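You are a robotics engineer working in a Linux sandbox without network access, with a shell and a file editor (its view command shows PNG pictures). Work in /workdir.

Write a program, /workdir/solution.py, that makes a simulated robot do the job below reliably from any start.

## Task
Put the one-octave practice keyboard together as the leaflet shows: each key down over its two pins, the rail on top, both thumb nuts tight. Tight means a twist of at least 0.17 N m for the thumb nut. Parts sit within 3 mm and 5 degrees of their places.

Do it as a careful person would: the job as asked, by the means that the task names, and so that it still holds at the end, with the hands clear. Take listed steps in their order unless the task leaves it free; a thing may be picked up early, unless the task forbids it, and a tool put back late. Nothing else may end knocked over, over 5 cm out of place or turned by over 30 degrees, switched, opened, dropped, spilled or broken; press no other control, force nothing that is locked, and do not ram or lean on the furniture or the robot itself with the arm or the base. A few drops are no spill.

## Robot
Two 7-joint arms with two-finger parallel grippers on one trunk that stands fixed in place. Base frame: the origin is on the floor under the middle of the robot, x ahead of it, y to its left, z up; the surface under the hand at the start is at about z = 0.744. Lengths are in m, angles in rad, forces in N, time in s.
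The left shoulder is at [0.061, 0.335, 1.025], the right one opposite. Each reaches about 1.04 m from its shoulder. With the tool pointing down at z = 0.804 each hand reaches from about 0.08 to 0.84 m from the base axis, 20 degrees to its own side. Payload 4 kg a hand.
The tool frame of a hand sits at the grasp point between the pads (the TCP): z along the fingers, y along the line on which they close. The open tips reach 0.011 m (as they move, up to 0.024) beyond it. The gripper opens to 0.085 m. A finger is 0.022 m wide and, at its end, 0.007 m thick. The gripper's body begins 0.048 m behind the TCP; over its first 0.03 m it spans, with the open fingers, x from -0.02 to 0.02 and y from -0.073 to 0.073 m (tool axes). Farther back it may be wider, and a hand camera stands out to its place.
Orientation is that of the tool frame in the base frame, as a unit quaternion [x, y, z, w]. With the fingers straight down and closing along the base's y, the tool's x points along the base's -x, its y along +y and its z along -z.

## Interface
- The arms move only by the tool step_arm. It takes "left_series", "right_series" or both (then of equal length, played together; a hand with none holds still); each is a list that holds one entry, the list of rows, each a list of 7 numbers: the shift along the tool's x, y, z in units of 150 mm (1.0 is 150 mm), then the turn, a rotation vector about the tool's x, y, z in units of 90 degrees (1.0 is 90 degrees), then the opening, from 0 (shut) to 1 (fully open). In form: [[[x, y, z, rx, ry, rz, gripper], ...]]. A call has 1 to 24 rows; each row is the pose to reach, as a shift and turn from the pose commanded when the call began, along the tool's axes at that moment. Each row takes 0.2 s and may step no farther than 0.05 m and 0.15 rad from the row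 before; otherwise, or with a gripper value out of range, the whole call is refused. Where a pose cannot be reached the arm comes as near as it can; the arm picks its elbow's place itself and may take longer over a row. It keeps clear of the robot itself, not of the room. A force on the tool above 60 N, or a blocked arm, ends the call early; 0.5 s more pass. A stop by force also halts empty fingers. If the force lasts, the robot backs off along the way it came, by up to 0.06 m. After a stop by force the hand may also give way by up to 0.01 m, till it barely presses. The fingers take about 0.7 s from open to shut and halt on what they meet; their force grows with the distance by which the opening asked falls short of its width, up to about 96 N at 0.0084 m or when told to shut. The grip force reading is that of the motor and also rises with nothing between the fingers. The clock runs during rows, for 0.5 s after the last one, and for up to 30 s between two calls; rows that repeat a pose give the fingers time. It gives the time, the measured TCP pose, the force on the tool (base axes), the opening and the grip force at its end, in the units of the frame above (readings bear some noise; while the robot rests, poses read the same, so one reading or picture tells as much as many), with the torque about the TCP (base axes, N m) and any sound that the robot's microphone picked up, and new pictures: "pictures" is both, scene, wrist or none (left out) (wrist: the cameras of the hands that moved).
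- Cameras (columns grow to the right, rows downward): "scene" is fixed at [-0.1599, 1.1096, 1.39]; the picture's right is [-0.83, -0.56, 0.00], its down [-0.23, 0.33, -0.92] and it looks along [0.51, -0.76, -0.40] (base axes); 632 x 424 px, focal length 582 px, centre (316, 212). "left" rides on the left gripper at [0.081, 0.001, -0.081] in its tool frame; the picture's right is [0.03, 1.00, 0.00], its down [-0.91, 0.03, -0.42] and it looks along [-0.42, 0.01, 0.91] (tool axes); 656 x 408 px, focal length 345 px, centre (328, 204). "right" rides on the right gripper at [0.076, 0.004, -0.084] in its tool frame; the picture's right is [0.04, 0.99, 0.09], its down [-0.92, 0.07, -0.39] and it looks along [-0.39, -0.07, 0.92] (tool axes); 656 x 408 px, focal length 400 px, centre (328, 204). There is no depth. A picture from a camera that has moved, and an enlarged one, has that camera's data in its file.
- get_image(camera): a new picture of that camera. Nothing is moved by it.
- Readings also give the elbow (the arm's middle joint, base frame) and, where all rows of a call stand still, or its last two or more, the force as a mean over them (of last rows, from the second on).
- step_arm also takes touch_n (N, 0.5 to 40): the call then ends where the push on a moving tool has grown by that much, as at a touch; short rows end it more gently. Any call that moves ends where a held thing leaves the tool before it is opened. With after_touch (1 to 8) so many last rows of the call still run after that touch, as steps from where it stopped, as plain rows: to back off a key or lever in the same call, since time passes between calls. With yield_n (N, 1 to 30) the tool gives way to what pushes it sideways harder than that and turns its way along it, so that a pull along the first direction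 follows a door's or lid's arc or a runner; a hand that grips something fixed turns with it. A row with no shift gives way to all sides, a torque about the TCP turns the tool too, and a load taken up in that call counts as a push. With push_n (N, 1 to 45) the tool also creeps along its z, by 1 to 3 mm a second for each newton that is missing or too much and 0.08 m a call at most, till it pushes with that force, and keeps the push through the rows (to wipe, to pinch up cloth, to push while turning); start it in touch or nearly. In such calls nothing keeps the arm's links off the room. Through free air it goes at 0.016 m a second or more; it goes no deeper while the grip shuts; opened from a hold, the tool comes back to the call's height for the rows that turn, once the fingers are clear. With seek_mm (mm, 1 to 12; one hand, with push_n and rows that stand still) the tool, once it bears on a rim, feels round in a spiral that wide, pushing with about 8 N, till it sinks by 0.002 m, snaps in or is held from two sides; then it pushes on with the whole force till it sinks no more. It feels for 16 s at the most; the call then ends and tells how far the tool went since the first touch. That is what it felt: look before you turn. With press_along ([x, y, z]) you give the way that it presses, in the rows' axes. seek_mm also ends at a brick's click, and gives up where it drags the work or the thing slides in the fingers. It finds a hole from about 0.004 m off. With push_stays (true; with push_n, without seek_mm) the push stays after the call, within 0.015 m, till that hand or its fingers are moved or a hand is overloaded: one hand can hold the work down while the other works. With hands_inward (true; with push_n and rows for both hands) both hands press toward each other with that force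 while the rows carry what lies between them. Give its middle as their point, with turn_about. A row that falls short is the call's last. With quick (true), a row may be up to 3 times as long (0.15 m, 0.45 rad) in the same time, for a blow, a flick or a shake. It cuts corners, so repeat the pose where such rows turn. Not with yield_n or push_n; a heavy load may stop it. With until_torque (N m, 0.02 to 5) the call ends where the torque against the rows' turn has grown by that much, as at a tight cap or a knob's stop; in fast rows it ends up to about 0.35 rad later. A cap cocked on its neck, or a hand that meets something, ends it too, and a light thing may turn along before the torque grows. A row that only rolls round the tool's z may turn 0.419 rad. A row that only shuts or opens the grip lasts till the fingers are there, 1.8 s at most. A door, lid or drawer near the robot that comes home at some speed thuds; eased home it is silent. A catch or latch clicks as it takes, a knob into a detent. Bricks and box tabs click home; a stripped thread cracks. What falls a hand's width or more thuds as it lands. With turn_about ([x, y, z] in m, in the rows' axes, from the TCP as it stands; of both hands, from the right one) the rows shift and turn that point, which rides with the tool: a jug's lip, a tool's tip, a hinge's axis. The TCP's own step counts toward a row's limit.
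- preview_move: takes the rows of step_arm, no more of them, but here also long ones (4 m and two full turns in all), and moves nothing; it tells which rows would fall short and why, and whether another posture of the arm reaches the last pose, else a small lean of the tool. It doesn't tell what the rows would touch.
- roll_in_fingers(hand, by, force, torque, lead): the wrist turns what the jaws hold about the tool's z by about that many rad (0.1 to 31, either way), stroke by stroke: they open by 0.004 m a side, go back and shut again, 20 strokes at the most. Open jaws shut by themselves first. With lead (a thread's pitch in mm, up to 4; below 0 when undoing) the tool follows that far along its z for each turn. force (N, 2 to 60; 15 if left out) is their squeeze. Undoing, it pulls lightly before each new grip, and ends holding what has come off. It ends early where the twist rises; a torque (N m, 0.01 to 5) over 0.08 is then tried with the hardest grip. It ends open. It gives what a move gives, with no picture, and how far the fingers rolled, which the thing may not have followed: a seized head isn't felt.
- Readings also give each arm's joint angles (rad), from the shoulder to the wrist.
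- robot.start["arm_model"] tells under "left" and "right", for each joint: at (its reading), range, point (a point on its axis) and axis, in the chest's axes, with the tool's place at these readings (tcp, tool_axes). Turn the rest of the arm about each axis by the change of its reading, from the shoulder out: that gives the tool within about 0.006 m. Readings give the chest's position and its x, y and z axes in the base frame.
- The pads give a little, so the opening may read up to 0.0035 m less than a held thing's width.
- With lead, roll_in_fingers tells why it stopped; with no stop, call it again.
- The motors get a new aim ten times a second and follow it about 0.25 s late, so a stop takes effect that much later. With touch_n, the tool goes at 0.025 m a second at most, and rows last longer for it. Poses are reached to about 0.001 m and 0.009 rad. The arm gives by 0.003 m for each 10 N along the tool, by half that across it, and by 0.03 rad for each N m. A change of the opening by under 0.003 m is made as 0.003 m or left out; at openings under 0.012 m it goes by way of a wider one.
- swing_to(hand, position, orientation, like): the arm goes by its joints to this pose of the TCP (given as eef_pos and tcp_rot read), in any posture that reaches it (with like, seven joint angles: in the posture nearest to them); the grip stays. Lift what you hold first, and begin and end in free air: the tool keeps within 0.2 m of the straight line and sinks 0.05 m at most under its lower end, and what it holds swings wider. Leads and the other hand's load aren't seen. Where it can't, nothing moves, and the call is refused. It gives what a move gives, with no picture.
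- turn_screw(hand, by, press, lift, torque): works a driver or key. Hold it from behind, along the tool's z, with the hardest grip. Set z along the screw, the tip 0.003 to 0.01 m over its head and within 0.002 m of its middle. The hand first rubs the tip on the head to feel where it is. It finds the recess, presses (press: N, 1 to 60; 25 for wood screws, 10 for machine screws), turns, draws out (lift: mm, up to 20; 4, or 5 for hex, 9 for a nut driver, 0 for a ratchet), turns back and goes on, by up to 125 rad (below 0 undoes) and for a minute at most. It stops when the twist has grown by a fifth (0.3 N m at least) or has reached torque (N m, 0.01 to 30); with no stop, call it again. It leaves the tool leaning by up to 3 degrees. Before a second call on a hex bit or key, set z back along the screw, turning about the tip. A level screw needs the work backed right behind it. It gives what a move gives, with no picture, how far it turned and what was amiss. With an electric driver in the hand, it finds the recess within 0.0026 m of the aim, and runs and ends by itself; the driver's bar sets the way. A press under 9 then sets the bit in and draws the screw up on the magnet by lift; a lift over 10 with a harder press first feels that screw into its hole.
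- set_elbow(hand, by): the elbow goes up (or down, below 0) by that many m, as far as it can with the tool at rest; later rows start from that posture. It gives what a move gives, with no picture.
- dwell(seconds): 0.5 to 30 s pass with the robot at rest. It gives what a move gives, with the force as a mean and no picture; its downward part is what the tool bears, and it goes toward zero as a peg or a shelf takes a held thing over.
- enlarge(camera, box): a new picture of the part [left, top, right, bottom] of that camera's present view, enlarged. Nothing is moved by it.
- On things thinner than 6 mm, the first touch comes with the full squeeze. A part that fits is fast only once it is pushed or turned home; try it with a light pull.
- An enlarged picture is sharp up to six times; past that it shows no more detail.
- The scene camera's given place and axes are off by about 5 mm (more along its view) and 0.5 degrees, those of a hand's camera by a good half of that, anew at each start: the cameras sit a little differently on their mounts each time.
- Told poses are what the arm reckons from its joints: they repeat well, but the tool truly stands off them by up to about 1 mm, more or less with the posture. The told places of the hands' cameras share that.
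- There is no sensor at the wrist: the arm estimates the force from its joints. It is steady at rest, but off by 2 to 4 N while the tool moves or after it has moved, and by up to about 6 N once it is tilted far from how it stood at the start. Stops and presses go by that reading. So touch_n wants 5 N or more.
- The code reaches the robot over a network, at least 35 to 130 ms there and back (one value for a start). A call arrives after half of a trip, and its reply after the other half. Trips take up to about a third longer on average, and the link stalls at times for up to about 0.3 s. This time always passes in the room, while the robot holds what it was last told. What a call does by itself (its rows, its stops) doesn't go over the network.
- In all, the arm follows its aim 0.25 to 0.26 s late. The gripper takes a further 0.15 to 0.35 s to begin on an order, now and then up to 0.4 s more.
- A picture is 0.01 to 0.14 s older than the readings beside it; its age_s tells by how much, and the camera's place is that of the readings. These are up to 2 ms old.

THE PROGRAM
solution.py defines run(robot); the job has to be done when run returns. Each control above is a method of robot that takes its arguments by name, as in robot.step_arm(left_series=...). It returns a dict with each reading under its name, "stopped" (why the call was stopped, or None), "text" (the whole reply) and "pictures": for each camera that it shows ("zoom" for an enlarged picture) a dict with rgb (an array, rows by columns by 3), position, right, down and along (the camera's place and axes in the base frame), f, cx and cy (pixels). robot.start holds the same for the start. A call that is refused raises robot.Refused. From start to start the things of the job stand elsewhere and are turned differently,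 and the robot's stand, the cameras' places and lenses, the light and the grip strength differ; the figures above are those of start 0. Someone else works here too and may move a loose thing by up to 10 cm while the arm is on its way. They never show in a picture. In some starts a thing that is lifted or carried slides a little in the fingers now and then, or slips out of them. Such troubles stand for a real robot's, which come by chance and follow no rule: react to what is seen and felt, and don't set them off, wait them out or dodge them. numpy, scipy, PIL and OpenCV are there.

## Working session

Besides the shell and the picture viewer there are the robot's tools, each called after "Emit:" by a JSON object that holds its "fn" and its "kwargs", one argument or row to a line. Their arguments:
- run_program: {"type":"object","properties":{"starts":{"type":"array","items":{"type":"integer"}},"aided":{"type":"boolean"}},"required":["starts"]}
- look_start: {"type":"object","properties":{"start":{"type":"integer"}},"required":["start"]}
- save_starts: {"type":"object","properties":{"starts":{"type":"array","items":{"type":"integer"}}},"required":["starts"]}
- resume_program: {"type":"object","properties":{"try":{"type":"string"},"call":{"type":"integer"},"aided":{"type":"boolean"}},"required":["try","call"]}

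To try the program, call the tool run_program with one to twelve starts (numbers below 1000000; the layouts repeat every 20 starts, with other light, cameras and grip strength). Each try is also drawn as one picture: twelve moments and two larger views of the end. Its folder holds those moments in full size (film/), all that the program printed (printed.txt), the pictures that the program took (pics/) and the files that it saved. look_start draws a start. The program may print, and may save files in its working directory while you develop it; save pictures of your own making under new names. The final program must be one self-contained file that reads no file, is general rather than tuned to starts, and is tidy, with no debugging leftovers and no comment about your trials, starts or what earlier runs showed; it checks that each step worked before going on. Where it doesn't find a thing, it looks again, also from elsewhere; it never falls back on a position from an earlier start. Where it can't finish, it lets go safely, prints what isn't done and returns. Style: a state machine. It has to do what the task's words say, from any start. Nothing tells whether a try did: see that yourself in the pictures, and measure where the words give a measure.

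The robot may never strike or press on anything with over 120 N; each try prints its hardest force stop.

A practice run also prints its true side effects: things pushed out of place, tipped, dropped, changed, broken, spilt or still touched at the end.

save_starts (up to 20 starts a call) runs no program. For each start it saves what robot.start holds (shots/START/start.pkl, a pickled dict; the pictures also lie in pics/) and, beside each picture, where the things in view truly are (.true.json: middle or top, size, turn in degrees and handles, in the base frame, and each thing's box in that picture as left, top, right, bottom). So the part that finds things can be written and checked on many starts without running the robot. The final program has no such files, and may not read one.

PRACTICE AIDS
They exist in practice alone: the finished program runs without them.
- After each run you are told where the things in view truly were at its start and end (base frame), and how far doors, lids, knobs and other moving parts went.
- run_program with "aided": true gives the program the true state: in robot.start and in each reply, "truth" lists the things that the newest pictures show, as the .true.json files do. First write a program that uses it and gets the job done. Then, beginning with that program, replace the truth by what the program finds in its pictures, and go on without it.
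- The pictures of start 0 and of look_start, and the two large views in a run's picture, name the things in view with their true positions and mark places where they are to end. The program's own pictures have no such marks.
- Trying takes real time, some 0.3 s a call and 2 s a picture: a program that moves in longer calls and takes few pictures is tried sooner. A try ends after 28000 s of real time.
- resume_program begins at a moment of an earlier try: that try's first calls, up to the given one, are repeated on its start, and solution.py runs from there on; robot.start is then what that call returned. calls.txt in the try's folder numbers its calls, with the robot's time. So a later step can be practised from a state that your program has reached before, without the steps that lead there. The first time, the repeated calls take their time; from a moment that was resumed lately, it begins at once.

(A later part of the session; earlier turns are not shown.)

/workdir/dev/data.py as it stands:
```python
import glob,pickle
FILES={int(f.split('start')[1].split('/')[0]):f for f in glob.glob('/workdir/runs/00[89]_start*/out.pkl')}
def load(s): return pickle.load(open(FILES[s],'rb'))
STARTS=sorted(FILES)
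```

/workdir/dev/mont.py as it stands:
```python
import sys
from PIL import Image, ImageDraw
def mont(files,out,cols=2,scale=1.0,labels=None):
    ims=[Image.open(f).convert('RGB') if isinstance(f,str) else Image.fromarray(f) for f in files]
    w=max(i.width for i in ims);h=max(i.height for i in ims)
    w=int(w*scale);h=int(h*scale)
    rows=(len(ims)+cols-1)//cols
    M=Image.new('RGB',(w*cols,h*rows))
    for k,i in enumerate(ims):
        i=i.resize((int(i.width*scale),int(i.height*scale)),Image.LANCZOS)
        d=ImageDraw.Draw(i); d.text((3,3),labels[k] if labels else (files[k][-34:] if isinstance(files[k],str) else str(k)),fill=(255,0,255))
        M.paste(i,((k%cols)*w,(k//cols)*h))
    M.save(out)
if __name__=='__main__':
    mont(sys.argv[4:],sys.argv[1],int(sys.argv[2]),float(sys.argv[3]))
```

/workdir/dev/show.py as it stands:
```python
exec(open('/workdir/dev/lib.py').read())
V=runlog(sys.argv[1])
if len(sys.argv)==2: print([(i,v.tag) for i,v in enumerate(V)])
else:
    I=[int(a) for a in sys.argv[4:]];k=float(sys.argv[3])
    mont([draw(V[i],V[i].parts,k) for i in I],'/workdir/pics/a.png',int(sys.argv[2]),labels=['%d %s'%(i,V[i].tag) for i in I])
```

```bash
cd /workdir && awk '/CHOOSE key E/{f=1} /CHOOSE black key left of E/{f=0} f' runs/035_start45/log.txt | grep -v "head pan" | cut -c1-210 | head -60
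```

```text
 117  307.6 CHOOSE key E [0.76 0.72 0.96 1.02 0.1 ] [-0.46  0.35  0.09  1.48  0.54]
 117  307.6     plan E(410 425 751 h-163 t1 q0.85) left cost 0.00 x 35 rot [0. 0. 0.] slant 0.00 open 22.6  
 117  307.6 TAKE key E
 124  320.3     refine [-0.26  0.42  0.71 -5.02 -4.02 -1.09] 0.88
 124  320.3     close pic 37 E(410 425 752 h-163 t0 q0.00) sup 0.94 col 1.00
 127  325.8     squeeze pic 37 11.6 0.0116 53.7 [-1.6, -0.8, -2.4]
 129  328.4 SEAT key E [ 0.7   0.96  1.67  1.29 -1.99] [-0.46  0.35  0.09  1.48  0.54]
 133  336.9     grip pic 38 [-0.29  0.07  0.56 -6.27  5.69  2.79] 0.88
 133  336.9     frame pic 38 True [ 0.15 -0.05 -0.37 -0.44  0.81 -0.68] 0.86
 136  340.5     grip pic 39 [-0.35  0.09  0.5  -5.35  5.6   2.74] 0.88
 136  340.5     frame pic 39 True [ 0.08  0.07  0.01  0.39  0.19 -0.37] 0.88
 139  343.7     grip pic 40 [-0.4   0.06  0.46 -4.18  5.5   2.17] 0.90
 140  345.1     lower True [  0.32   0.36   3.57 -10.54  14.35  -5.66] [-0.8, -2.2, 6.1]
 142  348.9 CHECK key E
 143  349.7     frame pic 41 True [-0.05 -0.26  0.14 -0.16 -0.46  0.67] 0.87
 143  349.7     seated pic 41 E [ 0.49  0.24 10.04] [-0.36  0.01  4.97] 0.90 col 1.00
 143  349.7 PRESS key E
 145  354.8     step_arm stopped in row 12 (left hand): the force on the tool changed by as much as was asked; the commanded pose now l [] [[0.5229, 0.2208, 0.803]]
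 147  358.2 CHECK key E
 148  359.2     frame pic 42 True [-0.08 -0.06 -0.03  0.13  0.18 -0.48] 0.86
 148  359.2     seated pic 42 E [0.19 0.27 8.31] [-0.13 -0.12  4.84] 0.85 col 1.00
 148  359.2 PRESS key E
 150  364.7     step_arm stopped in row 14 (left hand): the force on the tool changed by as much as was asked; the commanded pose now l [] [[0.5226, 0.2199, 0.8029]]
 152  368.3 CHECK key E
 153  369.1     frame pic 43 True [ 0.09 -0.14 -0.04 -0.13  0.04 -0.28] 0.87
 153  369.1     seated pic 43 E [0.14 0.23 7.14] [ 0.11 -0.12  4.71] 0.85 col 1.00
 153  369.1 PRINT key E, CHECK: the part does not show in its place
 153  369.1 SETBACK
 153  369.1 RECOVER key E
 153  369.1 SURVEY key E
 159  377.0     frame pic 46 True [ 0.09 -0.31  0.3  -1.34 -0.1   0.77] 0.83
 159  377.0     seated pic 46 E [0.28 0.33 9.61] [-0.17  0.05  5.14] 0.83 col 1.00
 159  377.0     scan pic 46 [0.52 0.22 0.8 ] new E(491 207 766 h22 t3 q0.86) black(551 -97 752 h-167 t1 q0.83) black(469 47 743 h23 t92 q0.85) gone black(552 -97 752 h-167 t1 q0.67) black(470 47 743 h23 t88 q0.
 159  377.0 CHOOSE key E [ 1.92  0.24  1.89  0.95 -0.37] [-0.46  0.35  0.09  1.48  0.54]
 159  377.0     plan E(491 207 766 h22 t3 q0.86) left cost 0.03 x 35 rot [0. 0. 0.] slant 0.00 open 22.6  
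 159  377.0 TAKE key E
 164  391.2     set_elbow  [] [[0.3834, 0.5102, 1.0799]]
 165  397.5     swing_to  [] [[0.3836, 0.5102, 1.0799]]
 171  406.6     refine [-0.13  0.8  -0.56  4.86  1.09 -1.28] 0.81
 171  406.6     close pic 48 E(490 208 765 h22 t3 q0.00) sup 0.92 col 1.00
 174  412.6     squeeze pic 48 11.6 0.0116 54.3 [-2.7, -0.6, 2.0]
 176  415.0 SEAT key E [ 0.24  0.62  0.01  0.95 -0.6 ] [-0.46  0.35  0.09  1.48  0.54]
 178  416.7     grip pic 49 [ 0.54  0.11  0.27 -7.55  2.98  2.87] 0.89
 178  416.7     frame pic 49 True [-0.23  0.61 -0.33  1.22  0.08 -0.81] 0.82
 181  420.4     grip pic 50 [ 0.53  0.14  0.26 -8.81  3.28  2.73] 0.87
 181  420.4     frame pic 50 True [-0.17 -0.03 -0.11  0.33  0.36  0.76] 0.86
 184  423.5     grip pic 51 [ 0.54  0.08  0.23 -5.99  3.96  2.46] 0.92
 185  425.0     lower True [-0.08 -0.05  0.36  0.63 -4.1  -2.61] [-2.3, -1.2, 0.1]
 187  428.4 CHECK key E
 188  429.2     frame pic 52 True [ 0.08  0.33  0.14 -0.63 -0.57  0.34] 0.83
 188  429.2     seated pic 52 E [0.19 0.31 0.51] [-0.19 -0.07  0.26] 0.92 col 1.00
```

```bash
cd /workdir && python dev/show.py 035_start32 2 1.0 135 141; cat dev/t_111.py | head -30; cat dev/lib.py
```

```text
exec(open('dev/lib.py').read())
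exec(open('dev/debug.py').read())
import types;View.n=0;LOG.append(dict(parts=[]))
def state(run,call):
    d=pickle.load(open('runs/%s/out.pkl'%run,'rb'));st=dict(d['start'],pictures=d['pictures'])
    a=Assembly(types.SimpleNamespace(start=st));thaw(a,d['snaps'][call]);return a
if __name__=='__main__' and len(sys.argv)>1:
    V=runlog('022_start111');a=state('022_start111',186)
    for W in (V[48:51],V[57:60]):
      for roll in (1.15,-1.15):
        p=Part('F',Pose(turn(Z*.05)@turn(X*roll),mm(425,220,737)),a.frame.scale)
        p,q=settle(p,W,[a.frame]);print(desc(p),q,support(p,W,[a.frame]))
        if q>.45:
          for v in W:
            s,m=visible_spots(p,v,[a.frame]);c,r=np.rint(v.project(s)[0]).astype(int).T
            for k in set(m): print('  ',k,(m==k).sum(),((v.materials[:,r,c][:,m==k]+1)/2).mean(1),v.image[r,c][m==k].mean(0),v.level)
import glob,sys,os,pickle,time
os.environ.setdefault('OPENBLAS_NUM_THREADS','1')
sys.path.insert(0,'/workdir/dev')
for _f in sorted(glob.glob('/workdir/src/*.py')): exec(compile(open(_f).read(),_f,'exec'))
from data import *
from mont import mont
np.set_printoptions(precision=2,suppress=True,linewidth=170)
def setup(s):
    d=load(s);st=d['start'];cams={}
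    for n in('left','right'):
        cams[n]=Camera(Pose(Rotation.from_quat(st[n+'_tcp_rot']).as_matrix(),st[n+'_eef_pos']).inv()@told_pose(st['pictures'][n]))
    V=[]
    for v in d['views']:
        w=View(v['pic'],cams[v['hand']],v['gap']);w.tag=v['tag'];w.hand=v['hand'];w.rgb=v['pic']['rgb'];V.append(w)
    T=[]
    for t in d['truth']:
        if not any(u['name']==t['name'] and np.linalg.norm(np.subtract(u['centre'],t['centre']))<.006 for u in T):T.append(t)
    return V,cams,T
def true_frame(T):
    t=[t for t in T if t['name']=='keyboard frame'][0];R=turn(Z*np.radians(t['yaw']+90));k=t['size'][1]/.280
    return Part('frame',Pose(R,np.array([*t['centre'][:2],t['foot_top_z'][0]])+R@mm(20.7,0,0)*k),k)
def draw(view,parts,k=2,mask=False,box=None):
    im=cv2.resize(view.rgb,None,fx=k,fy=k,interpolation=cv2.INTER_CUBIC)
    if mask:
        c,_=cv2.findContours(cv2.resize(view.free,None,fx=k,fy=k),cv2.RETR_LIST,cv2.CHAIN_APPROX_SIMPLE);cv2.drawContours(im,c,-1,(255,0,0),1)
    for i,p in enumerate(parts):
        col=[(0,255,0),(255,0,255),(0,255,255),(255,0,0)][i%4]
        for u in view.project(visible_edges(p,view,parts)[0])[0]: cv2.circle(im,tuple(int(x) for x in ((u+.5)*k-.5)*16),int(8+4*k),col,-1,cv2.LINE_AA,4)
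        u=view.project(p.pose.p)[0]*k
        if abs(u).max()<5000:cv2.putText(im,p.name,(int(u[0])+12,int(u[1])),0,.45,col,1)
    if box is not None: im=np.ascontiguousarray(im[int(box[1]*k):int(box[3]*k),int(box[0]*k):int(box[2]*k)])
    return im
def calibrated(s):
    V,cams,T=setup(s);c=pickle.load(open('/workdir/dev/cal.pkl','rb'))[s]
    for n in cams: cams[n].error=Pose(*c[1][n])
    for v in V: v.place()
    return V,cams,T,Part('frame',Pose(*c[0][:2]),c[0][2])
def true_part(t,k,name=None):
    off={'white key':17,'black key':-5.5,'key rail':0,'thumb nut':0}[t['name']]
    nm={'white key':'D','black key':'black','key rail':'rail','thumb nut':'nut'}[t['name']]
    R=turn(Z*np.radians(t['yaw']+(0 if nm=='rail' else 90)))
    return Part(name or nm,Pose(R,np.array(t['centre'])-Z*t['size'][2]/2+R@mm(off,0,0)*k),k)
class runlog:
        s.d=pickle.load(open('/workdir/runs/'+path+'/out.pkl','rb'));s.cams={}
        for n,(m,e) in s.d['cams'].items(): s.cams[n]=Camera(Pose(*m));s.cams[n].error=Pose(*e)
    def __len__(s): return len(s.d['log'])
    def __getitem__(s,i):
        if isinstance(i,slice): return [s[k] for k in range(len(s))[i]]
        e=s.d['log'][i];pic=dict(e['pic'])
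        if pic['rgb'].ndim<3: pic['rgb']=cv2.imdecode(pic['rgb'],1)
        v=View(pic,s.cams[e['hand']],e['gap']);v.tag=e['tag'];v.hand=e['hand'];v.rgb=pic['rgb'];v.truth=e.get('truth')
        v.parts=[Part(n,Pose(R,p),k) for n,R,p,k in e['parts']];return v
```

View /workdir/pics/a.png

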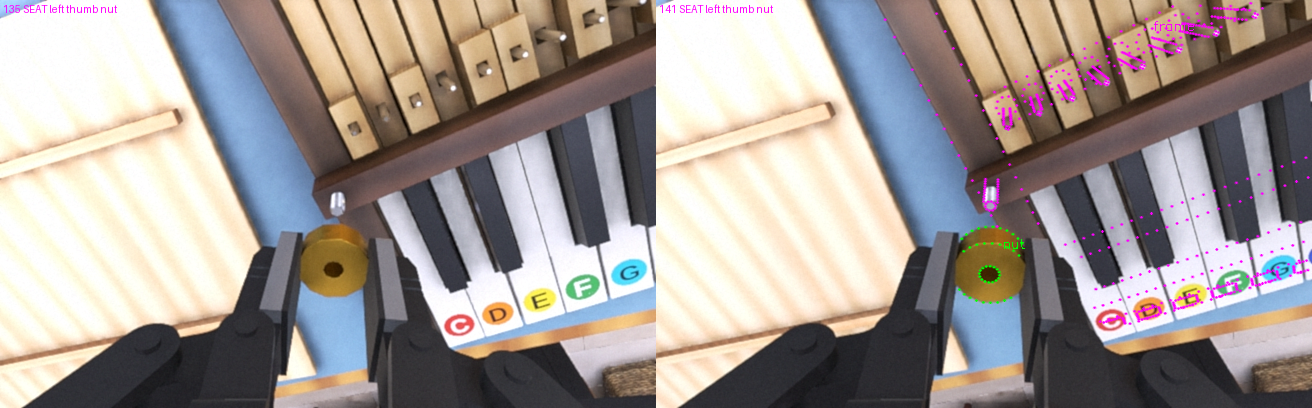

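```bash
cd /workdir && cat src/10_shapes.py src/20_view.py
```

```text
# ------------------------------------------------------------------------------------------- parts
# Sizes are in mm at scale 1. x runs from the front of the keyboard to its rear and is 0 at the
# balance pins, y runs to the left, z up from a part's underside.

WOOD, WHITE, BLACK, BROWN, BRASS, FELT, SHADED_WOOD, SHADED_BRASS, TABLE, DARK = range(10)

HEAD_PITCH = 22.63
PIN_Y = np.r_[3.5 - (np.arange(5) + 0.5) * 3 / 5, 0.5 - (np.arange(7) + 0.5) * 4 / 7] * HEAD_PITCH
WHITE_SEATS = dict(C=0, D=2, E=4, F=5, G=7, A=9, B=11)
HEAD_Y = {note: (3 - k) * HEAD_PITCH - PIN_Y[seat] for k, (note, seat) in enumerate(WHITE_SEATS.items())}
WEIGHT_X = dict(C=87.6, D=85.6, E=83.7, F=81.8, G=79.8, A=77.9, B=75.9, black=82.0)
STICKER_X = -135.7
STICKER_HUE = dict(C=359, D=30, E=54, F=129, G=189, A=229, B=290)
REAR_PIN_X, PIN_TOP, BED, CHEEK_TOP = 106.0, 57.0, 24.3, 42.0
STUD_X, STUD_Y, STUD_TOP, THREAD_TOP = -22.9, 90.55, 70.6, 64.3
KEY_HALF, KEY_TOP, RAIL_TOP, NUT_RADIUS, NUT_TOP, COLLAR = 6.0, 15.1, 17.0, 11.7, 14.1, 4.5


class Shape:
    """What a part looks like: points along its edges, spots on its faces, and solid boxes, the main one first."""

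    def __init__(self, telltale):
        self.telltale, self.edges, self.spots, self.boxes = telltale, [], [], []

    def edge(self, a, b, face, other_face, radius=0.0):
        a, b = np.array(a, float), np.array(b, float)
        count = int(np.ceil(1.3 * np.linalg.norm(b - a) ** 0.6))
        for t in np.arange(1, count + 1) / (count + 1):
            self.edges.append(np.r_[(a + (b - a) * t) * MM, unit(b - a), face, other_face, radius * MM])

    def outline(self, x, y, z, faces=(Z, Z, Z, Z), up=Z):
        corners = [(x[0], y[0], z), (x[1], y[0], z), (x[1], y[1], z), (x[0], y[1], z)]
        for k in range(4):
            self.edge(corners[k], corners[(k + 1) % 4], up, faces[k])

    def stripe(self, x, y, z):
        for at in x:
            self.edge((at, y[0], z), (at, y[1], z), Z, Z)

    def ring(self, x, y, z, radius, count, up=Z, solid=False):
        for angle in np.arange(count) * 2 * np.pi / count:
            out = np.array([np.cos(angle), np.sin(angle), 0])
            self.edges.append(np.r_[mm(x, y, z) + out * radius * MM, np.cross(Z, out), up, out if solid else up, 0])

    def rod(self, x, y, z, radius):
        for side in (-radius, radius):
            self.edge((x, y, z[0]), (x, y, z[1]), Z, -Z, side)

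    def paint(self, material, xs, ys, zs, face=Z):
        for point in itertools.product(*map(np.atleast_1d, (xs, ys, zs))):
            self.spots.append(np.r_[mm(*point), face, material])

    def coat(self, material, xs, y, z):
        """Spots along the middle of the four long faces of a box."""
        for side, k in ((-1, 0), (1, 1)):
            self.paint(material, xs, y[k], np.mean(z), Y * side)
            self.paint(material, xs, np.mean(y), z[k], Z * side)

    def solid(self, x, y, z):
        self.boxes.append(np.transpose([x, y, z]) * MM)

    def box(self, x, y, z):
        self.solid(x, y, z)
        self.outline(x, y, z[1], (-Y, X, Y, -X))
        if z[0] == 0:
            self.outline(x, y, 0, (-Y, X, Y, -X), -Z)
        for i, j in itertools.product((0, 1), repeat=2):
            self.edge((x[i], y[j], z[0]), (x[i], y[j], z[1]), X * (2 * i - 1), Y * (2 * j - 1))

    def slot(self, x, half, top):
        for z, up in ((top, Z), (0, -Z)):
            self.outline((x - half, x + half), (-2.05, 2.05), z, (up,) * 4, up)

    def done(self):
        self.edges, self.spots, self.boxes = map(np.array, (self.edges, self.spots, self.boxes))
        return self

    def joined(self, other, pose):
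        """This shape with the colours and the solids of another one that sits on it."""
        both = Shape(self.telltale)
        both.edges = self.edges
        spots, faces, materials = np.split(other.spots, [3, 6], axis=1)
        both.spots = np.r_[self.spots, np.c_[pose(spots), faces @ pose.R.T, materials]]
        both.boxes = np.r_[self.boxes, np.sort(pose(other.boxes), axis=1)]
        return both

    @cached_property
    def skin(self):
        return surface_points(self.boxes)


def surface_points(boxes, spacing=4 * MM):
    points = []
    for low, high in boxes:
        grid = np.stack(np.meshgrid(*(np.linspace(a, b, int((b - a) / spacing) + 2) for a, b in zip(low, high))), -1)
        points.append(grid[((grid == low) | (grid == high)).any(-1)])
    return np.concatenate(points)


def box_distance(points, boxes):
    """How far each point is from the nearest of the boxes; below 0 inside one."""
    out = np.maximum(boxes[:, 0] - points[..., None, :], points[..., None, :] - boxes[:, 1])
    return (np.linalg.norm(np.maximum(out, 0), axis=-1) + np.minimum(out.max(-1), 0)).min(-1)


def key_shape(name):
    shape = Shape(BLACK if name == "black" else WHITE)
    width, height, weight = (-KEY_HALF, KEY_HALF), (0, KEY_TOP), WEIGHT_X[name]
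    if name == "black":
        cap = np.linspace(-96, -35, 7)
        shape.box((-104, 115.3), width, height)
        shape.solid((-100, -31.9), (-4.8, 4.8), (KEY_TOP - 0.5, 26.6))
        shape.outline((-99.1, -31.9), (-4.8, 4.8), 26.6, (-Y, X, Y, -X))
        shape.stripe([-31.9], width, KEY_TOP)
        shape.paint(BLACK, cap, 0, 26.6)
        shape.paint(WOOD, cap, 0, 0, -Z)
        for side in (-1, 1):
            shape.edge((-31.9, KEY_HALF * side, 0), (-31.9, KEY_HALF * side, KEY_TOP), Y * side, Y * side)
            shape.edge((-31.9, 4.8 * side, KEY_TOP), (-31.9, 4.8 * side, 26.6), X, Y * side)
            shape.paint(BLACK, cap, KEY_HALF * side, 9, Y * side)
        shape.slot(0, 2.7, KEY_TOP)
    else:
        y, head = HEAD_Y[name], [-146, -124, -117, -110]
        shape.box((-106.3, 115.3), width, height)
        shape.box((-148.9, -105.8), (y - 10.7, y + 10.7), height)
        shape.box((-12.5, 12.5), width, (KEY_TOP - 0.5, 24.7))
        shape.stripe([-29.8], width, KEY_TOP)
        shape.ring(STICKER_X, y, KEY_TOP, 7.0, 12)
        shape.coat(WHITE, head, (y - 10.7, y + 10.7), height)
        shape.paint(WHITE, head, y + np.copysign(8.3, y), 0, -Z)
        shape.paint(WHITE, np.linspace(-96, -33, 6), 0, KEY_TOP)
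        shape.slot(0, 2.7, 24.7)
    shape.box((weight - 11.3, weight + 11.3), (-5.2, 5.2), (KEY_TOP - 0.5, 22.5))
    shape.coat(BRASS, weight + np.array([-7, 0, 7]), (-5.2, 5.2), (KEY_TOP, 22.5))
    shape.coat(WOOD, [-24, -18, 18, 30, 42, 54], width, height)
    shape.slot(REAR_PIN_X, 4.0, KEY_TOP)
    return shape.done()


def rail_shape():
    shape = Shape(BROWN)
    shape.box((-100.1, 100.1), (-7.1, 7.1), (0, RAIL_TOP))
    shape.coat(BROWN, np.r_[-97, np.linspace(-80, 80, 9), 97], (-7.1, 7.1), (0, RAIL_TOP))
    for x, (z, up) in itertools.product((-STUD_Y, STUD_Y), ((0, -Z), (RAIL_TOP, Z))):
        shape.ring(x, 0, z, 3.4, 12, up)
    return shape.done()


def nut_shape():
    shape = Shape(BRASS)
    for x, y in ((11.1, 3.5), (8.3, 8.3), (3.5, 11.1)):
        shape.solid((-x, x), (-y, y), (COLLAR, NUT_TOP))
    shape.solid((-4.6, 4.6), (-4.6, 4.6), (0, NUT_TOP))
    shape.rod(0, 0, (COLLAR, NUT_TOP), NUT_RADIUS)
    shape.rod(0, 0, (0, COLLAR), 6.5)
    shape.ring(0, 0, 0, 6.5, 16, -Z, solid=True)
    for z, bore_z, up in ((COLLAR, 0, -Z), (NUT_TOP, NUT_TOP, Z)):
        shape.ring(0, 0, z, NUT_RADIUS, 31, up, solid=True)
        shape.ring(0, 0, bore_z, 3.2, 16, up)
    for angle in np.arange(10) * np.pi / 5:
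        out = np.array([np.cos(angle), np.sin(angle), 0])
        shape.paint(BRASS, *out[:2] * NUT_RADIUS, [7, 11], out)
        shape.paint(BRASS, *out[:2] * 8, NUT_TOP)
        shape.paint(BRASS, *out[:2] * 9, COLLAR, -Z)
    return shape.done()


def frame_shape():
    shape = Shape(FELT)
    inside, across = (-80.4, 80.4), np.linspace(-66, 66, 5)
    shape.solid((-160, 119), (-81, 81), (0, 16))
    for side in (-1, 1):
        shape.box((-159.8, 118.5), sorted((80.4 * side, 99.7 * side)), (0, CHEEK_TOP))
        shape.paint(BROWN, np.linspace(-150, 110, 7), 90 * side, CHEEK_TOP)
        shape.rod(STUD_X, STUD_Y * side, (CHEEK_TOP, STUD_TOP - 1), 2.9)
        shape.ring(STUD_X, STUD_Y * side, STUD_TOP, 2.1, 10)
        shape.solid((STUD_X - 2.1, STUD_X + 2.1), (STUD_Y * side - 2.1, STUD_Y * side + 2.1), (CHEEK_TOP, STUD_TOP))
    for x, z in (((-142.2, -127.8), 18.8), ((-100.5, -88.5), 19.6), ((95.3, 115.3), 22.9)):
        shape.stripe(x, inside, z)
        shape.paint(FELT, x[0] + 6, across, z)
    shape.stripe((-8.4, 8.4), inside, 21.9)
    shape.stripe((-160, -150.8), inside, 22.9)
    shape.paint(WOOD, [-114, -75, -35, 35, 75], across[::2], 16)
    for y in PIN_Y:
        shape.ring(0, y, 23.4, 4.9, 10)
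        for x, top in ((0, PIN_TOP), (REAR_PIN_X, 51.1)):
            shape.rod(x, y, (BED, top - 2), 1.55)
            shape.ring(x, y, top, 0.75, 4)
            shape.solid((x - 1.2, x + 1.2), (y - 1.2, y + 1.2), (16, top))
    for y in np.arange(-3, 4) * HEAD_PITCH:
        shape.outline((-159.5, -152.3), (y - 6.9, y + 6.9), 22.9)
    return shape.done()


def board_shape(rib_end):
    """A board with two ribs, on which parts are laid out."""
    shape = Shape(WOOD)
    shape.box((-139, 139), (-153.5, 153.5), (0.1, 7.8))
    for side in (-1, 1):
        shape.box((69.5 * side - 1.6, 69.5 * side + 4.6), (rib_end, 143.7), (7.3, 15.5))
        for material, beyond, z in ((WOOD, -25, 7.8), (WOOD, -6, 7.8), (TABLE, 9, 0), (TABLE, 25, 0)):
            shape.paint(material, (139 + beyond) * side, np.linspace(-120, 120, 6), z)
            shape.paint(material, np.linspace(-110, 110, 6), (153.5 + beyond) * side, z)
    return shape.done()


SHAPES = {name: key_shape(name) for name in WEIGHT_X}
SHAPES.update(rail=rail_shape(), nut=nut_shape(), frame=frame_shape())
SHAPES.update(left_board=board_shape(-143.7), right_board=board_shape(-100.3))


class Part:
    """A shape at a place. All parts share the scale that is measured on the frame."""

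    def __init__(self, name, pose, scale, shape=None, certainty=0.0):
        self.name, self.pose, self.scale, self.certainty = name, pose, scale, certainty
        self.shape = shape or SHAPES[name]

    def at(self, pose):
        return Part(self.name, pose, self.scale, self.shape)

    @cached_property
    def skin(self):
        return self.pose(self.shape.skin * self.scale)

    def point(self, x, y, z):
        return self.pose(mm(x, y, z) * self.scale)

    def hides(self, points, eye):
        """Which of the points lie behind this part as seen from the eye."""
        back = self.pose.inv()
        start = back(points)[:, None] / self.scale
        way = back(eye) / self.scale - start + 1e-12
        near = (self.shape.boxes[:, 0] + 0.2 * MM - start) / way
        far = (self.shape.boxes[:, 1] - 0.2 * MM - start) / way
        return (np.maximum(np.minimum(near, far).max(2), 0) < np.maximum(near, far).min(2)).any(1)

    def is_under(self, other):
        return self.hides(other.skin - Z * 0.1, other.pose.p + Z * 9).any()

    def distance(self, other):
        """How far the other part's surface is from this part; below 0 where it reaches into it."""
        return box_distance(self.pose.inv()(other.skin), self.shape.boxes * self.scale).min()

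    def overlaps(self, other, share):
        """Whether more than that share of this part's core lies in the other part."""
        low, high = self.shape.boxes.transpose(1, 0, 2)
        core = (low + high) / 2 + np.linspace(-0.45, 0.45, 9)[:, None, None] * (high - low) * X
        core = (other.pose.inv() @ self.pose)(core * self.scale)
        return np.mean(box_distance(core, other.shape.boxes * other.scale) < 1.5 * MM) > share


# ---------------------------------------------------------------------------------------- pictures

# For each material the mean and the spread of log(red / green), log(blue / green) and log(brightness).
LOOKS = np.float32([[0.16, -0.30, 0.05, 0.07, 0.12, 0.20], [0.00, -0.01, 0.33, 0.05, 0.05, 0.18],
                    [-0.02, 0.03, -0.90, 0.06, 0.07, 0.40], [0.20, -0.11, -0.48, 0.08, 0.09, 0.22],
                    [0.18, -0.98, 0.14, 0.09, 0.27, 0.22], [0.75, 0.07, -0.70, 0.17, 0.13, 0.28],
                    [0.27, -0.50, -0.90, 0.11, 0.20, 0.40], [0.24, -0.85, -0.45, 0.09, 0.15, 0.22],
                    [-0.25, 0.18, -0.20, 0.13, 0.12, 0.30]])


def fingertip(gap):
    """How far the fingertips reach beyond the TCP at this opening."""
    return 0.024 - 0.013 * ((gap - 0.01) / 0.075) ** 2


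def finger_boxes(gap):
    """Pads, finger backs and links as boxes (low corner, high corner) in the tool frame."""
    boxes = np.array([[(-11, 0, -40), (11, 7.5, 0)], [(-8, 7, -45), (8, 15, -7)],
                      [(-15, 0, -70), (15, 33, -42)], [(-20, 0, -130), (20, 58, -68)]]) * MM
    boxes += [0, gap / 2, fingertip(gap)]
    return np.concatenate([boxes, np.sort(boxes * [1, -1, 1], axis=1)])


def sample(image, pixels, how=cv2.INTER_LINEAR):
    """The image's values at an array of pixel positions."""
    flat = pixels.reshape(-1, 2).astype(np.float32)
    grid = np.resize(flat, (len(flat) // 512 + 1, 512, 2))
    values = cv2.remap(image, grid, None, how, borderMode=cv2.BORDER_REPLICATE)
    return values.reshape(-1, *image.shape[2:])[:len(flat)].reshape(pixels.shape[:-1] + image.shape[2:])


def told_pose(picture):
    axes = np.transpose([picture["right"], picture["down"], picture["along"]])
    return Pose(Rotation.from_matrix(axes).as_matrix(), picture["position"])


class Camera:
    """A hand camera: its told place on the tool, and how it truly sits against that."""

    def __init__(self, mount):
        self.mount, self.error = mount, Pose()


class View:
    """One picture of a hand camera."""

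    def __init__(self, picture, camera, gap):
        self.camera, self.gap, self.told = camera, gap, told_pose(picture)
        self.f, self.centre = picture["f"], np.array([picture["cx"], picture["cy"]]) - 0.5
        self.image = cv2.GaussianBlur(np.float32(picture["rgb"]), (0, 0), 0.7)
        self.level = np.percentile(self.image.mean(2), 75)
        self.place()

    def place(self, nudge=np.zeros(6)):
        """Sets the camera's pose from its calibration, and masks the fingers and the border."""
        self.pose = (self.told @ self.camera.error).plus(nudge)
        self.tool = self.pose @ (self.camera.mount @ self.camera.error).inv()
        self.free = np.zeros(self.image.shape[:2], np.uint8)
        self.free[3:-3, 3:-3] = 1
        for box in finger_boxes(self.gap):
            corners = np.array(list(itertools.product(*(box + [[-0.7 * MM], [0.7 * MM]]).T)))
            pixels = self.project(self.tool(corners))[0]
            cv2.fillConvexPoly(self.free, cv2.convexHull(np.int32(pixels)), 0)

    @cached_property
    def materials(self):
        """For each material, a map of how well the pixels agree with it, from -1 to 1."""
        red, green, blue = np.log((self.image + 12) / np.float32(self.level + 12)).transpose(2, 0, 1)
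        colour = np.array([red - green, blue - green, (red + green) / 2])
        odds = np.array([(1 + (((colour - look[:3]) / look[3:]) ** 2).sum(0) / 8) ** -5.5 / look[3:].prod() ** 0.6
                         for look in LOOKS[:, :, None, None]])
        odds /= odds.sum(0)
        odds[WOOD] += 0.5 * (odds[SHADED_WOOD] + odds[SHADED_BRASS])
        odds[BRASS] += 0.5 * odds[SHADED_BRASS]
        dark = np.maximum(odds[BLACK], np.clip((-0.7 - colour[2]) / 0.4, 0, 1) ** 3)
        return 2 * np.array([*odds, dark]) ** 0.35 - 1

    @cached_property
    def grain(self):
        """Edge strength and direction at each pixel, as a complex number with twice the edge's angle."""
        slope = cv2.Sobel(self.image, -1, 1, 0) + 1j * cv2.Sobel(self.image, -1, 0, 1)
        return -(slope ** 2).sum(2) / ((np.abs(slope) ** 2).sum(2) + np.float32(0.5 * self.level) ** 2)

    def project(self, points):
        local = (points - self.pose.p) @ self.pose.R
        depth = np.maximum(local[..., 2], 0.005)
        return local[..., :2] * (self.f / depth)[..., None] + self.centre, depth

    def rays(self, pixels):
        flat = (pixels - self.centre) / self.f
        return np.concatenate([flat, np.ones_like(flat[..., :1])], axis=-1) @ self.pose.R.T

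    def on_level(self, pixels, z):
        rays = self.rays(pixels)
        return self.pose.p + rays * (z - self.pose.p[2]) / np.minimum(rays[..., 2:], -0.05)

    def shows(self, points, parts=()):
        seen = sample(self.free, self.project(points)[0], cv2.INTER_NEAREST) > 0
        for part in parts:
            seen[seen] = ~part.hides(points[seen], self.pose.p)
        return seen


def visible_edges(part, view, others=()):
    """The part's edge points that the view shows, and the edges' directions there."""
    points, along, face, other_face, radius = np.split(part.shape.edges, [3, 6, 9, 12], axis=1)
    sight = unit(part.pose.inv()(view.pose.p) / part.scale - points)
    facing = np.maximum((sight * face).sum(1), (sight * other_face).sum(1)) > 0.1
    points = part.pose((points + radius * unit(np.cross(along, sight))) * part.scale)[facing]
    seen = view.shows(points, [part, *others])
    return points[seen], along[facing][seen] @ part.pose.R.T


def visible_spots(part, view, others=()):
    """The part's spots that the view shows, and their materials. Flanks tell only that black is dark."""
    spots, face, material = np.split(part.shape.spots, [3, 6], axis=1)
    spots, face, material = part.pose(spots * part.scale), face @ part.pose.R.T, material[:, 0].astype(int)
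    lit, facing = face[:, 2] > 0.5, (unit(view.pose.p - spots) * face).sum(1) > 0.25
    seen = (lit | (material == BLACK)) & facing & view.shows(spots, [part, *others])
    return spots[seen], np.where(lit, material, DARK)[seen]


def match_edges(part, view, reach, others=()):
    """Looks for the part's edges within reach of where they should show.

    Gives the edge points, how their offsets change as they move (pixels per m), their offsets
    (pixels) and weights, which are 0 where no edge shows.
    """
    points, along = visible_edges(part, view, others)
    if not len(points):
        return points, points, np.zeros(0), np.zeros(0)
    pixels, depth = view.project(points)
    tangent = unit(view.project(points + along * 1e-4)[0] - pixels)
    normal = tangent[:, ::-1] * [1, -1]
    slope = np.c_[normal * view.f, -((pixels - view.centre) * normal).sum(1)] @ view.pose.R.T / depth[:, None]
    span = np.clip(reach * view.f / depth, 1.2, 30)
    steps = np.arange(-int(2.5 * span.max()) - 2, int(2.5 * span.max()) + 3) / 2
    line = pixels[:, None] + steps[:, None] * normal[:, None]
    profile = sum(sample(view.image, line + k * tangent[:, None], cv2.INTER_CUBIC) for k in (-0.7, 0.7)) / 2
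    contrast = np.linalg.norm(profile[:, 2:] - profile[:, :-2], axis=2) / view.level
    before, here, after, steps = contrast[:, :-2], contrast[:, 1:-1], contrast[:, 2:], steps[2:-2]
    peak = (here > before) & (here >= after) & (here > 0.035) & (sample(view.free, line[:, 2:-2]) > 0)
    merit = peak * np.sqrt(here) * np.exp(-(steps / span[:, None]) ** 2)
    best = np.arange(len(points)), merit.argmax(1)
    offset = steps[best[1]] + 0.25 * (before - after)[best] / np.minimum((before - 2 * here + after)[best], -1e-6)
    weight = peak[best] * np.minimum(here[best] / 0.15, 1) / (np.maximum(span / 3, 0.5) ** 2 + offset ** 2)
    return points, slope, np.where(peak[best], offset, 99.0), weight


def fit(part, views, reaches, leeway, others=(), guess=None):
    """The part moved so that its edges lie on those in the views.

    The reaches (mm) narrow from round to round; leeway tells how far it may shift (mm) and turn
    (mrad) from the guess, along and about the base axes.
    """
    guess, stiffness = guess or part.pose, mm(*leeway) ** -2
    for reach in mm(*reaches):
        normal, pull = np.diag(stiffness), stiffness * guess.minus(part.pose)
        for view in views:
            points, slope, offset, weight = match_edges(part, view, reach, others)
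            rows = np.c_[slope, np.cross(points - part.pose.p, slope)]
            normal += rows.T @ (rows * weight[:, None]) / 4
            pull += rows.T @ (weight * offset) / 4
        part = part.at(part.pose.plus(np.linalg.solve(normal, pull)))
    return part


def support(part, views, others=()):
    """The share of the part's visible edge points that lie on an edge in the views."""
    hits = []
    for view in views:
        _, slope, offset, _ = match_edges(part, view, 0.7 * MM, others)
        hits.extend(np.abs(offset) < np.maximum(0.8, 0.45 * MM * np.linalg.norm(slope, axis=1)))
    return np.sum(hits) / (len(hits) + 10)


def best_supported(parts, views, others=()):
    return max(parts, key=lambda part: support(part, views, others))


def likeness(part, view, R, p, others=()):
    """How well colours and edges in the view agree with the part at each of many poses like its own."""
    spots, materials = visible_spots(part, view, others)
    edges, along = visible_edges(part, view, others)
    axes = np.float32(view.pose.R.T @ R).reshape(-1, 3)
    points = np.float32(part.pose.inv()(np.r_[spots, edges]))
    local = (axes @ points.T).reshape(len(R), 3, -1) + np.float32(view.pose.inv()(p))[:, :, None]
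    flat = local[:, :2] / np.maximum(local[:, 2:], 0.005)
    height, width = view.free.shape
    column, row = (np.clip(flat[:, k] * view.f + float(view.centre[k] + 0.5), 0, size - 1).astype(int)
                   for k, size in enumerate((width, height)))
    index, count = row * width + column, len(spots)
    free = view.free.take(index)
    colours = view.materials.take(index[:, :count] + materials * height * width)
    way = (axes @ np.float32(along @ part.pose.R).T).reshape(len(R), 3, -1)
    way = way[:, :2] - way[:, 2:] * flat[:, :, count:]
    way = (way[:, 0] - 1j * way[:, 1]) ** 2
    lines = (view.grain.take(index[:, count:]) * way).real / (np.abs(way) + 1e-9)
    return ((colours * free[:, :count]).sum(1) / (count + 4)
            + 2 * (lines * free[:, count:]).sum(1) / (len(edges) + 20)) / 3


def search(part, views, spread, others=(), rounds=6):
    """The best of random poses near the part's, drawn ever closer (mm and mrad, along its own axes)."""
    spread, merit = mm(*spread), 0.0
    for _ in range(rounds):
        steps = RANDOM.normal(size=(200, 6)) * spread * (RANDOM.random((200, 6)) < 0.7)
        steps[0] = 0
        R, p = part.pose.R @ turn(steps[:, 3:]), part.pose(steps[:, :3])
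        merits = sum(likeness(part, view, R, p, others) for view in views)
        best = merits.argmax()
        part, merit, spread = part.at(Pose(R[best], p[best])), merits[best], spread * 0.7
    return part, merit


def calibrate(views, sightings):
    """Fits the frame's pose and scale together with how the cameras truly sit on the hands.

    The sightings are the frame as each view shows it by itself.
    """
    frame = sightings[0].at(Pose(turn(Z * heading(sightings[0].pose.R[:, 0])), sightings[0].pose.p))
    cameras = list(dict.fromkeys(view.camera for view in views))
    leeway = [(50, 50, 50, 1, 1, 200)] + [(4, 4, 4, 6, 6, 6)] * len(cameras) + [(0.4,) * 3 + (0.8,) * 3] * len(views)
    stiffness = np.r_[mm(*np.ravel(leeway)), 0.03] ** -2
    total = np.zeros(len(stiffness))
    sums = total[6:-1].reshape(-1, 6)
    for view, seen, nudge in zip(views, sightings, sums[len(cameras):]):
        nudge[:] = (frame.pose @ seen.pose.inv() @ view.pose).minus(view.told)
        view.place(nudge)
    for reach in mm(1.5, 2, 2, 1.5, 1, 1, 1):
        normal, pull = np.diag(stiffness), -stiffness * total
        for k, view in enumerate(views):
            points, slope, offset, weight = match_edges(frame, view, reach)
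            arm, lever = points - frame.pose.p, np.cross(points - view.pose.p, slope)
            rows = np.zeros((len(points), len(leeway), 6))
            rows[:, 0] = np.c_[slope, np.cross(arm, slope)]
            rows[:, 1 + cameras.index(view.camera)] = -np.c_[slope @ view.pose.R, lever @ view.pose.R]
            rows[:, 1 + len(cameras) + k] = -np.c_[slope, lever]
            rows = np.c_[rows.reshape(len(points), 6 * len(leeway)), (slope * arm).sum(1)]
            normal += rows.T @ (rows * weight[:, None]) / 10
            pull += rows.T @ (weight * offset) / 10
        step = np.linalg.solve(normal, pull)
        total += step
        frame = Part("frame", frame.pose.plus(step[:6]), frame.scale * (1 + step[-1]))
        for camera, error in zip(cameras, sums):
            camera.error = Pose().plus(error)
        for view, nudge in zip(views, sums[len(cameras):]):
            view.place(nudge)
    return frame
```

```bash
cd /workdir && cat src/25_find.py
```

```text
# ----------------------------------------------------------------------------------- finding parts

def sure_from(part):
    """The quality from which a sighting counts. The plainer the part looks, the more it takes."""
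    if part.name == "rail" and abs(part.pose.R[2, 2]) < 0.8:
        return 0.86
    if part.name == "nut" and abs(part.pose.R[2, 2]) < 0.9:
        return 0.72
    return 0.66 if part.name in ("rail", "nut") else 0.62


def beyond_doubt(part):
    return part.certainty > sure_from(part) + 0.14


def guesses(name, scale, view, roll, material, heights, count=4000):
    """Random poses that put a material of the part on pixels of it, and the points where it then lies."""
    odds = cv2.erode(np.maximum(view.materials[material] - 0.2, 0) ** 2 * view.free, np.ones((3, 3)))
    patches = ndimage.label(odds)[0].ravel()
    odds = odds.ravel() / np.sqrt(np.bincount(patches)[patches] + 300) + 1e-12
    rows, columns = np.divmod(RANDOM.choice(len(odds), count, p=odds / odds.sum()), view.free.shape[1])
    grain = ndimage.uniform_filter(view.grain, 19)[rows, columns] ** 0.5
    pixels, z = np.c_[columns, rows], RANDOM.uniform(*heights, (count, 1))
    anchors = view.on_level(pixels, z)
    way = view.on_level(pixels + np.c_[grain.real, grain.imag], z) - anchors
    half_turns = RANDOM.choice({"frame": (0.5, 1.5), "nut": np.arange(0, 2, 0.125)}.get(name, (0, 1)), count)
    lying = turn(X * roll)
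    R = turn(np.outer(heading(way.T) + RANDOM.normal(0, 0.03, count) + np.pi * half_turns, Z)) @ lying
    spots = SHAPES[name].spots[SHAPES[name].spots[:, 6] == material]
    upward = spots[:, 3:6] @ lying[2]
    on_top = spots[upward > upward.max() - 0.3, :3] * scale
    p = anchors - np.einsum("nij,nj->ni", R, RANDOM.choice(on_top, count))
    return R, p, R @ on_top.mean(0) + p


def upturned_guesses(scale, view, table):
    """Poses of a key on its back that put its two slots on dark dots, and the points midway between them."""
    grey, line = view.image.mean(2), np.ones((1, 15), np.uint8)
    strokes = (line, line.T, np.eye(11, dtype=np.uint8), np.eye(11, dtype=np.uint8)[::-1].copy())
    darkness = np.min([cv2.morphologyEx(grey, cv2.MORPH_BLACKHAT, stroke) for stroke in strokes], axis=0)
    darkness = cv2.GaussianBlur(darkness, (0, 0), 1.5) * view.free
    peaks = np.argsort(darkness * (darkness == ndimage.maximum_filter(darkness, 9)), axis=None)[-80:]
    dots = view.on_level(np.transpose(np.divmod(peaks, grey.shape[1])[::-1]), table + 0.045) - view.pose.p
    balance, rear = (dots[k] for k in np.nonzero(1 - np.eye(len(dots))))
    nearer = REAR_PIN_X * MM * scale / np.linalg.norm(rear - balance, axis=1, keepdims=True)
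    fitting = np.argsort(np.abs(np.log(nearer[:, 0])))[:1500]
    balance, rear = (view.pose.p + (ends * nearer)[fitting] for ends in (balance, rear))
    return turn(np.outer(heading((rear - balance).T), Z)) @ turn(X * np.pi), balance, (balance + rear) / 2


def rough_likeness(name, scale, view, roll, R, p):
    """The likeness of poses all over the view, going by what shows of the part in the view's middle."""
    lying = turn(Z * heading(view.pose.R[:, 0])) @ turn(X * roll)
    return likeness(Part(name, Pose(lying, view.on_level(view.centre, np.median(p[:, 2]))), scale), view, R, p)


def sight_frame(frame, view):
    """The frame as this view alone shows it, near where it is expected."""
    frame, _ = search(frame, [view], (8, 8, 12, 10, 10, 25), rounds=8)
    return fit(frame, [view], (3, 3, 2, 2, 1.5, 1, 1), (20, 20, 20, 20, 20, 50))


def find_frame(view, table):
    R, p, _ = guesses("frame", 1.0, view, 0, FELT, (table, table + 0.045))
    merits = rough_likeness("frame", 1.0, view, 0, R, p)
    found = [sight_frame(Part("frame", Pose(R[k], p[k]), 1.0), view) for k in np.argsort(-merits)[:3]]
    return best_supported(found, [view])


def find_board(side, frame, views):
    """The board on that side of the frame, or None if the views do not show it."""
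    beside = Part("left_board" if side > 0 else "right_board", frame.pose @ Pose(p=mm(-30, 300 * side, 0)), frame.scale)
    if not in_sight(beside, views, frame):
        return None
    found = [search(beside, views, (50, 40, 0, 0, 0, 150), [frame], rounds=10)[0] for _ in range(3)]
    found = [fit(board, views, (3, 2, 1.5, 1), (10, 10, 0.5, 1, 1, 50), [frame]) for board in found]
    board = best_supported(found, views, [frame])
    return board if quality(board, views, [frame]) > 0.35 else None


def sticker_notes(key, views, others=()):
    """The notes that the colour of a white key's sticker may stand for: all, where no view shows it."""
    y = HEAD_Y[key.name]
    patch = np.array([key.point(STICKER_X + dx, y + dy, KEY_TOP) for dx in range(-4, 5) for dy in range(-4, 5)])
    plain = key.point(-115, y, KEY_TOP)
    tints = []
    for view in views:
        if unit(view.pose.p - plain) @ key.pose.R[:, 2] > 0.35 and view.shows(np.r_[patch, [plain]], others).all():
            tint = sample(view.image, view.project(patch)[0]) / sample(view.image + 1, view.project(plain)[0])
            tints.append(tint[np.argsort(np.ptp(tint, axis=1))[-25:]].mean(0))
    hue, saturation, _ = colorsys.rgb_to_hsv(*np.median(tints or [np.ones(3)], axis=0))
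    return [note for note, own in STICKER_HUE.items()
            if saturation < 0.2 or abs(wrap(np.radians(own - 360 * hue))) < 0.7]


def settle(part, views, others, wanted):
    """The part fitted closely from a rough pose, with its certainty and, if it is a white key, its note."""
    spread = (4, 4, 4, 100, 100, 200) if part.name == "nut" else (8, 3, 3, 200, 30, 30)
    part, _ = search(part, views, spread, others, rounds=4)
    names = sticker_notes(part, views, others) if part.name in STICKER_HUE else [part.name]
    results = []
    for name in [name for name in names if name in wanted] or names:
        near, _ = search(Part(name, part.pose, part.scale), views, np.multiply(spread, 0.6), others, rounds=4)
        results.append(fit(near, views, (2, 1.5, 1, 1), (6, 6, 6, 200, 200, 200), others))
        results[-1].certainty = quality(results[-1], views, others)
    return max(results, key=lambda result: result.certainty)


def refine(part, views, others):
    """The part fitted to close views. Its depth and its slope are the least sure, so several are tried."""
    tilt, depth = 1 if part.name == "nut" else 30, views[-1].tool.R[:, 2]
    hinge = np.cross(depth, part.pose.R[:, 0]) * tilt * MM
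    starts = [search(part, views, (2, 2, 2, 0, 0, 5), others, rounds=3)[0]]
    starts += [part.at(part.pose.turned(hinge * slope).shifted(depth * deeper))
               for slope in (0, -1.4, 1.4) for deeper in mm(0, -4, 4)]
    fits = [fit(start, views, (2, 2, 1.5, 1, 1, 0.7), (3, 3, 3, tilt, tilt, 30), others, part.pose) for start in starts]
    return best_supported(fits, views, others)


def drooped(part, grip, views):
    """A held part as it hangs in the views: it may have swivelled between the jaws."""
    pivot = part.pose(grip.middle)
    turns = turn(np.outer(np.linspace(-0.6, 0.6, 241), part.pose.R @ grip.tool.R[:, 1]))
    R, p = turns @ part.pose.R, pivot + turns @ (part.pose.p - pivot)
    best = likeness(part, views[-1], R, p).argmax()
    starts = [search(part.at(Pose(R[best], p[best])), views, (3, 3, 3, 200, 30, 30))[0] for _ in range(6)]
    fits = [fit(start, views, (2, 2, 1.5, 1, 1), (4, 4, 4, 150, 50, 50)) for start in [part] + starts]
    return best_supported(fits, views)


def colour_match(part, views, others, required=()):
    """How well each of the part's materials shows where it should, from 0 to 1."""
    agreement = {material: [] for material in required}
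    for view in views:
        spots, materials = visible_spots(part, view, others)
        columns, rows = np.rint(view.project(spots)[0]).astype(int).T
        for material, value in zip(materials, view.materials[materials, rows, columns]):
            agreement.setdefault(BLACK if material == DARK else material, []).append((value + 1) / 2)
    return np.prod([min(1, 0.2 + 1.3 * np.mean(values)) if values else 0.8 for values in agreement.values()])


def quality(part, views, others):
    """How surely the views show the part at its place, by its edges and its colours, from 0 to 1."""
    return support(part, views, others) * colour_match(part, views, others, [part.shape.telltale])


def in_sight(part, views, frame):
    """Whether enough of the part shows. A nut takes two views: in one, a key's weight can look like it."""
    return sum(view.shows(part.skin[::25], [frame]).mean() > 0.7 for view in views) > (part.name == "nut")


def can_lie_there(part, frame, solids):
    """Whether the part is neither in the table, nor in the air, nor in something else."""
    height = part.skin[:, 2].min() - frame.pose.p[2]
    borne = height > -0.006 and (height < 0.045 or frame.distance(part) < 0.01)
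    return borne and not any(part.overlaps(thing, 0.15) for thing in solids)


def rolls(name):
    """The turns about its length with which a part lies on each of its faces."""
    return np.array({"rail": [0, 1], "nut": [0, 1, 2]}.get(name, [0, 1, -1, 2])) * np.pi / 2


def nut_turned(nut, R):
    """The nut with these axes, and with its head where it was."""
    head = mm(0, 0, (COLLAR + NUT_TOP) / 2) * nut.scale
    return nut.at(Pose(R, nut.pose(head) - R @ head))


def rolled(part, roll):
    """A key or the rail lying on another face, with its upper face where it was."""
    core, along = part.shape.boxes[0] * part.scale, part.pose.R[:, 0]
    across = unit(np.cross(Z, along))
    R = np.transpose([along, across, np.cross(along, across)]) @ turn(X * roll)
    rise = (core[1] - core[0])[[np.abs(part.pose.R[2]).argmax(), np.abs(R[2]).argmax()]] @ [0.5, -0.5]
    return part.at(Pose(R, part.pose(core.mean(0)) - R @ core.mean(0) + Z * rise))


def settle_any_way(part, views, others, wanted):
    """The best fit of the part at its place, on whichever face it lies or leans."""
    if part.name == "nut":
        angles = np.array([(0, 0), (0, 4), *itertools.product(range(8), (1, 2, 3))]) * np.pi / 4
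        rivals = [nut_turned(part, turn(Z * yaw) @ turn(X * roll)) for yaw, roll in angles]
    else:
        rivals = [rolled(part, roll + lean) for lean in (0, np.pi / 4) for roll in rolls(part.name)]
    return max([part] + [settle(rival, views, others, wanted) for rival in rivals], key=lambda part: part.certainty)


def squared_up(part, lean=0.17):
    """A nut or the rail with its axes chosen the usual way. A nut that leans less than that lies flat."""
    R = part.pose.R
    if part.name == "nut":
        axis = Z * np.sign(R[2, 2]) if abs(R[2, 2]) > np.cos(lean) else R[:, 2]
        level = unit(np.cross(Z, axis) + 1e-6 * X)
        R = np.transpose([level, np.cross(axis, level), axis])
    elif part.name == "rail" and R[2, 2] < -0.7:
        R = R @ turn(X * np.pi)
    middle = part.shape.boxes[0].mean(0) * part.scale
    return Part(part.name, Pose(R, part.pose(middle) - R @ middle), part.scale, certainty=part.certainty)


def candidates(name, frame, views):
    """Rough sightings of a part, the likeliest first, each with the eye and the point that gave it away."""
    table, scale, pool = frame.pose.p[2], frame.scale, []
    is_key = name in WEIGHT_X
    for view in views:
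        batches = [(roll, guesses(name, scale, view, roll, material, (table + 0.012, table + 0.07)))
                   for roll in rolls(name) for material in [SHAPES[name].telltale] + [BRASS] * is_key]
        if is_key:
            batches.append((np.pi, upturned_guesses(scale, view, table)))
        for roll, (R, p, anchors) in batches:
            merits, pixels = rough_likeness(name, scale, view, roll, R, p), view.project(anchors)[0]
            while merits.max() > (0.2 if name == "nut" else 0.28):
                k = merits.argmax()
                merit = merits[k] * {0: 1.6, np.pi: 1.15}.get(roll, 1)
                pool.append((merit, Part(name, Pose(R[k], p[k]), scale), view.pose.p, anchors[k]))
                merits[np.linalg.norm(pixels - pixels[k], axis=1) < 14] = 0
    return [entry[1:] for entry in sorted(pool, key=lambda entry: -entry[0])[:600]]


def ranged(part, eye, anchor, views, table):
    """One view tells neither the distance nor the slope of a part: the best of them by all views."""
    ray = (anchor - eye) / (anchor - eye)[2]
    slope, z = (grid.ravel() for grid in np.meshgrid(np.linspace(-0.4, 0.4, 21), np.arange(5, 85, 2.5) * MM))
    tilts = turn(np.outer(slope, unit(np.cross(ray, part.pose.R[:, 0]))))
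    R, p = tilts @ part.pose.R, anchor + np.outer(table + z - anchor[2], ray) + tilts @ (part.pose.p - anchor)
    best = (sum(likeness(part, view, R, p) for view in views) - 0.2 * np.abs(slope)).argmax()
    return part.at(Pose(R[best], p[best]))


def find_parts(wanted, frame, views, others):
    """Sure and doubtful sightings of the wanted parts (a count by name), which are all of one kind."""
    table, solids = frame.pose.p[2], [frame] + others
    name = min(wanted, key=lambda name: abs(HEAD_Y.get(name, 0)))
    sure, doubtful, tried = [], [], 0
    for part, eye, anchor in candidates(name, frame, views):
        unseen = wanted - Counter(part.name for part in sure if beyond_doubt(part))
        if not unseen or len(sure) > sum(wanted.values()) or tried >= len(sure) + 36:
            break
        below = eye + (anchor - eye) * (table - eye[2]) / (anchor - eye)[2]
        if any(thing.hides(below[None], eye).all() for thing in sure + others):
            continue
        part = ranged(part, eye, anchor, views, table)
        if any(part.overlaps(thing, 0.5) for thing in sure + solids):
            continue
        tried += 1
        part = settle(part, views, solids, unseen)
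        if part.certainty > 0.3 and (part.pose.R[2, 2] < 0.9 or part.certainty < 0.72 or name == "nut"):
            part = settle_any_way(part, views, solids, unseen)
        if can_lie_there(part, frame, sure + solids):
            is_sure = part.certainty > sure_from(part) and in_sight(part, views, frame)
            (sure if is_sure else doubtful).append(squared_up(part))
    doubtful.sort(key=lambda part: -part.certainty)
    return sure, [part for part in doubtful if part.certainty > sure_from(part) - 0.27]
```

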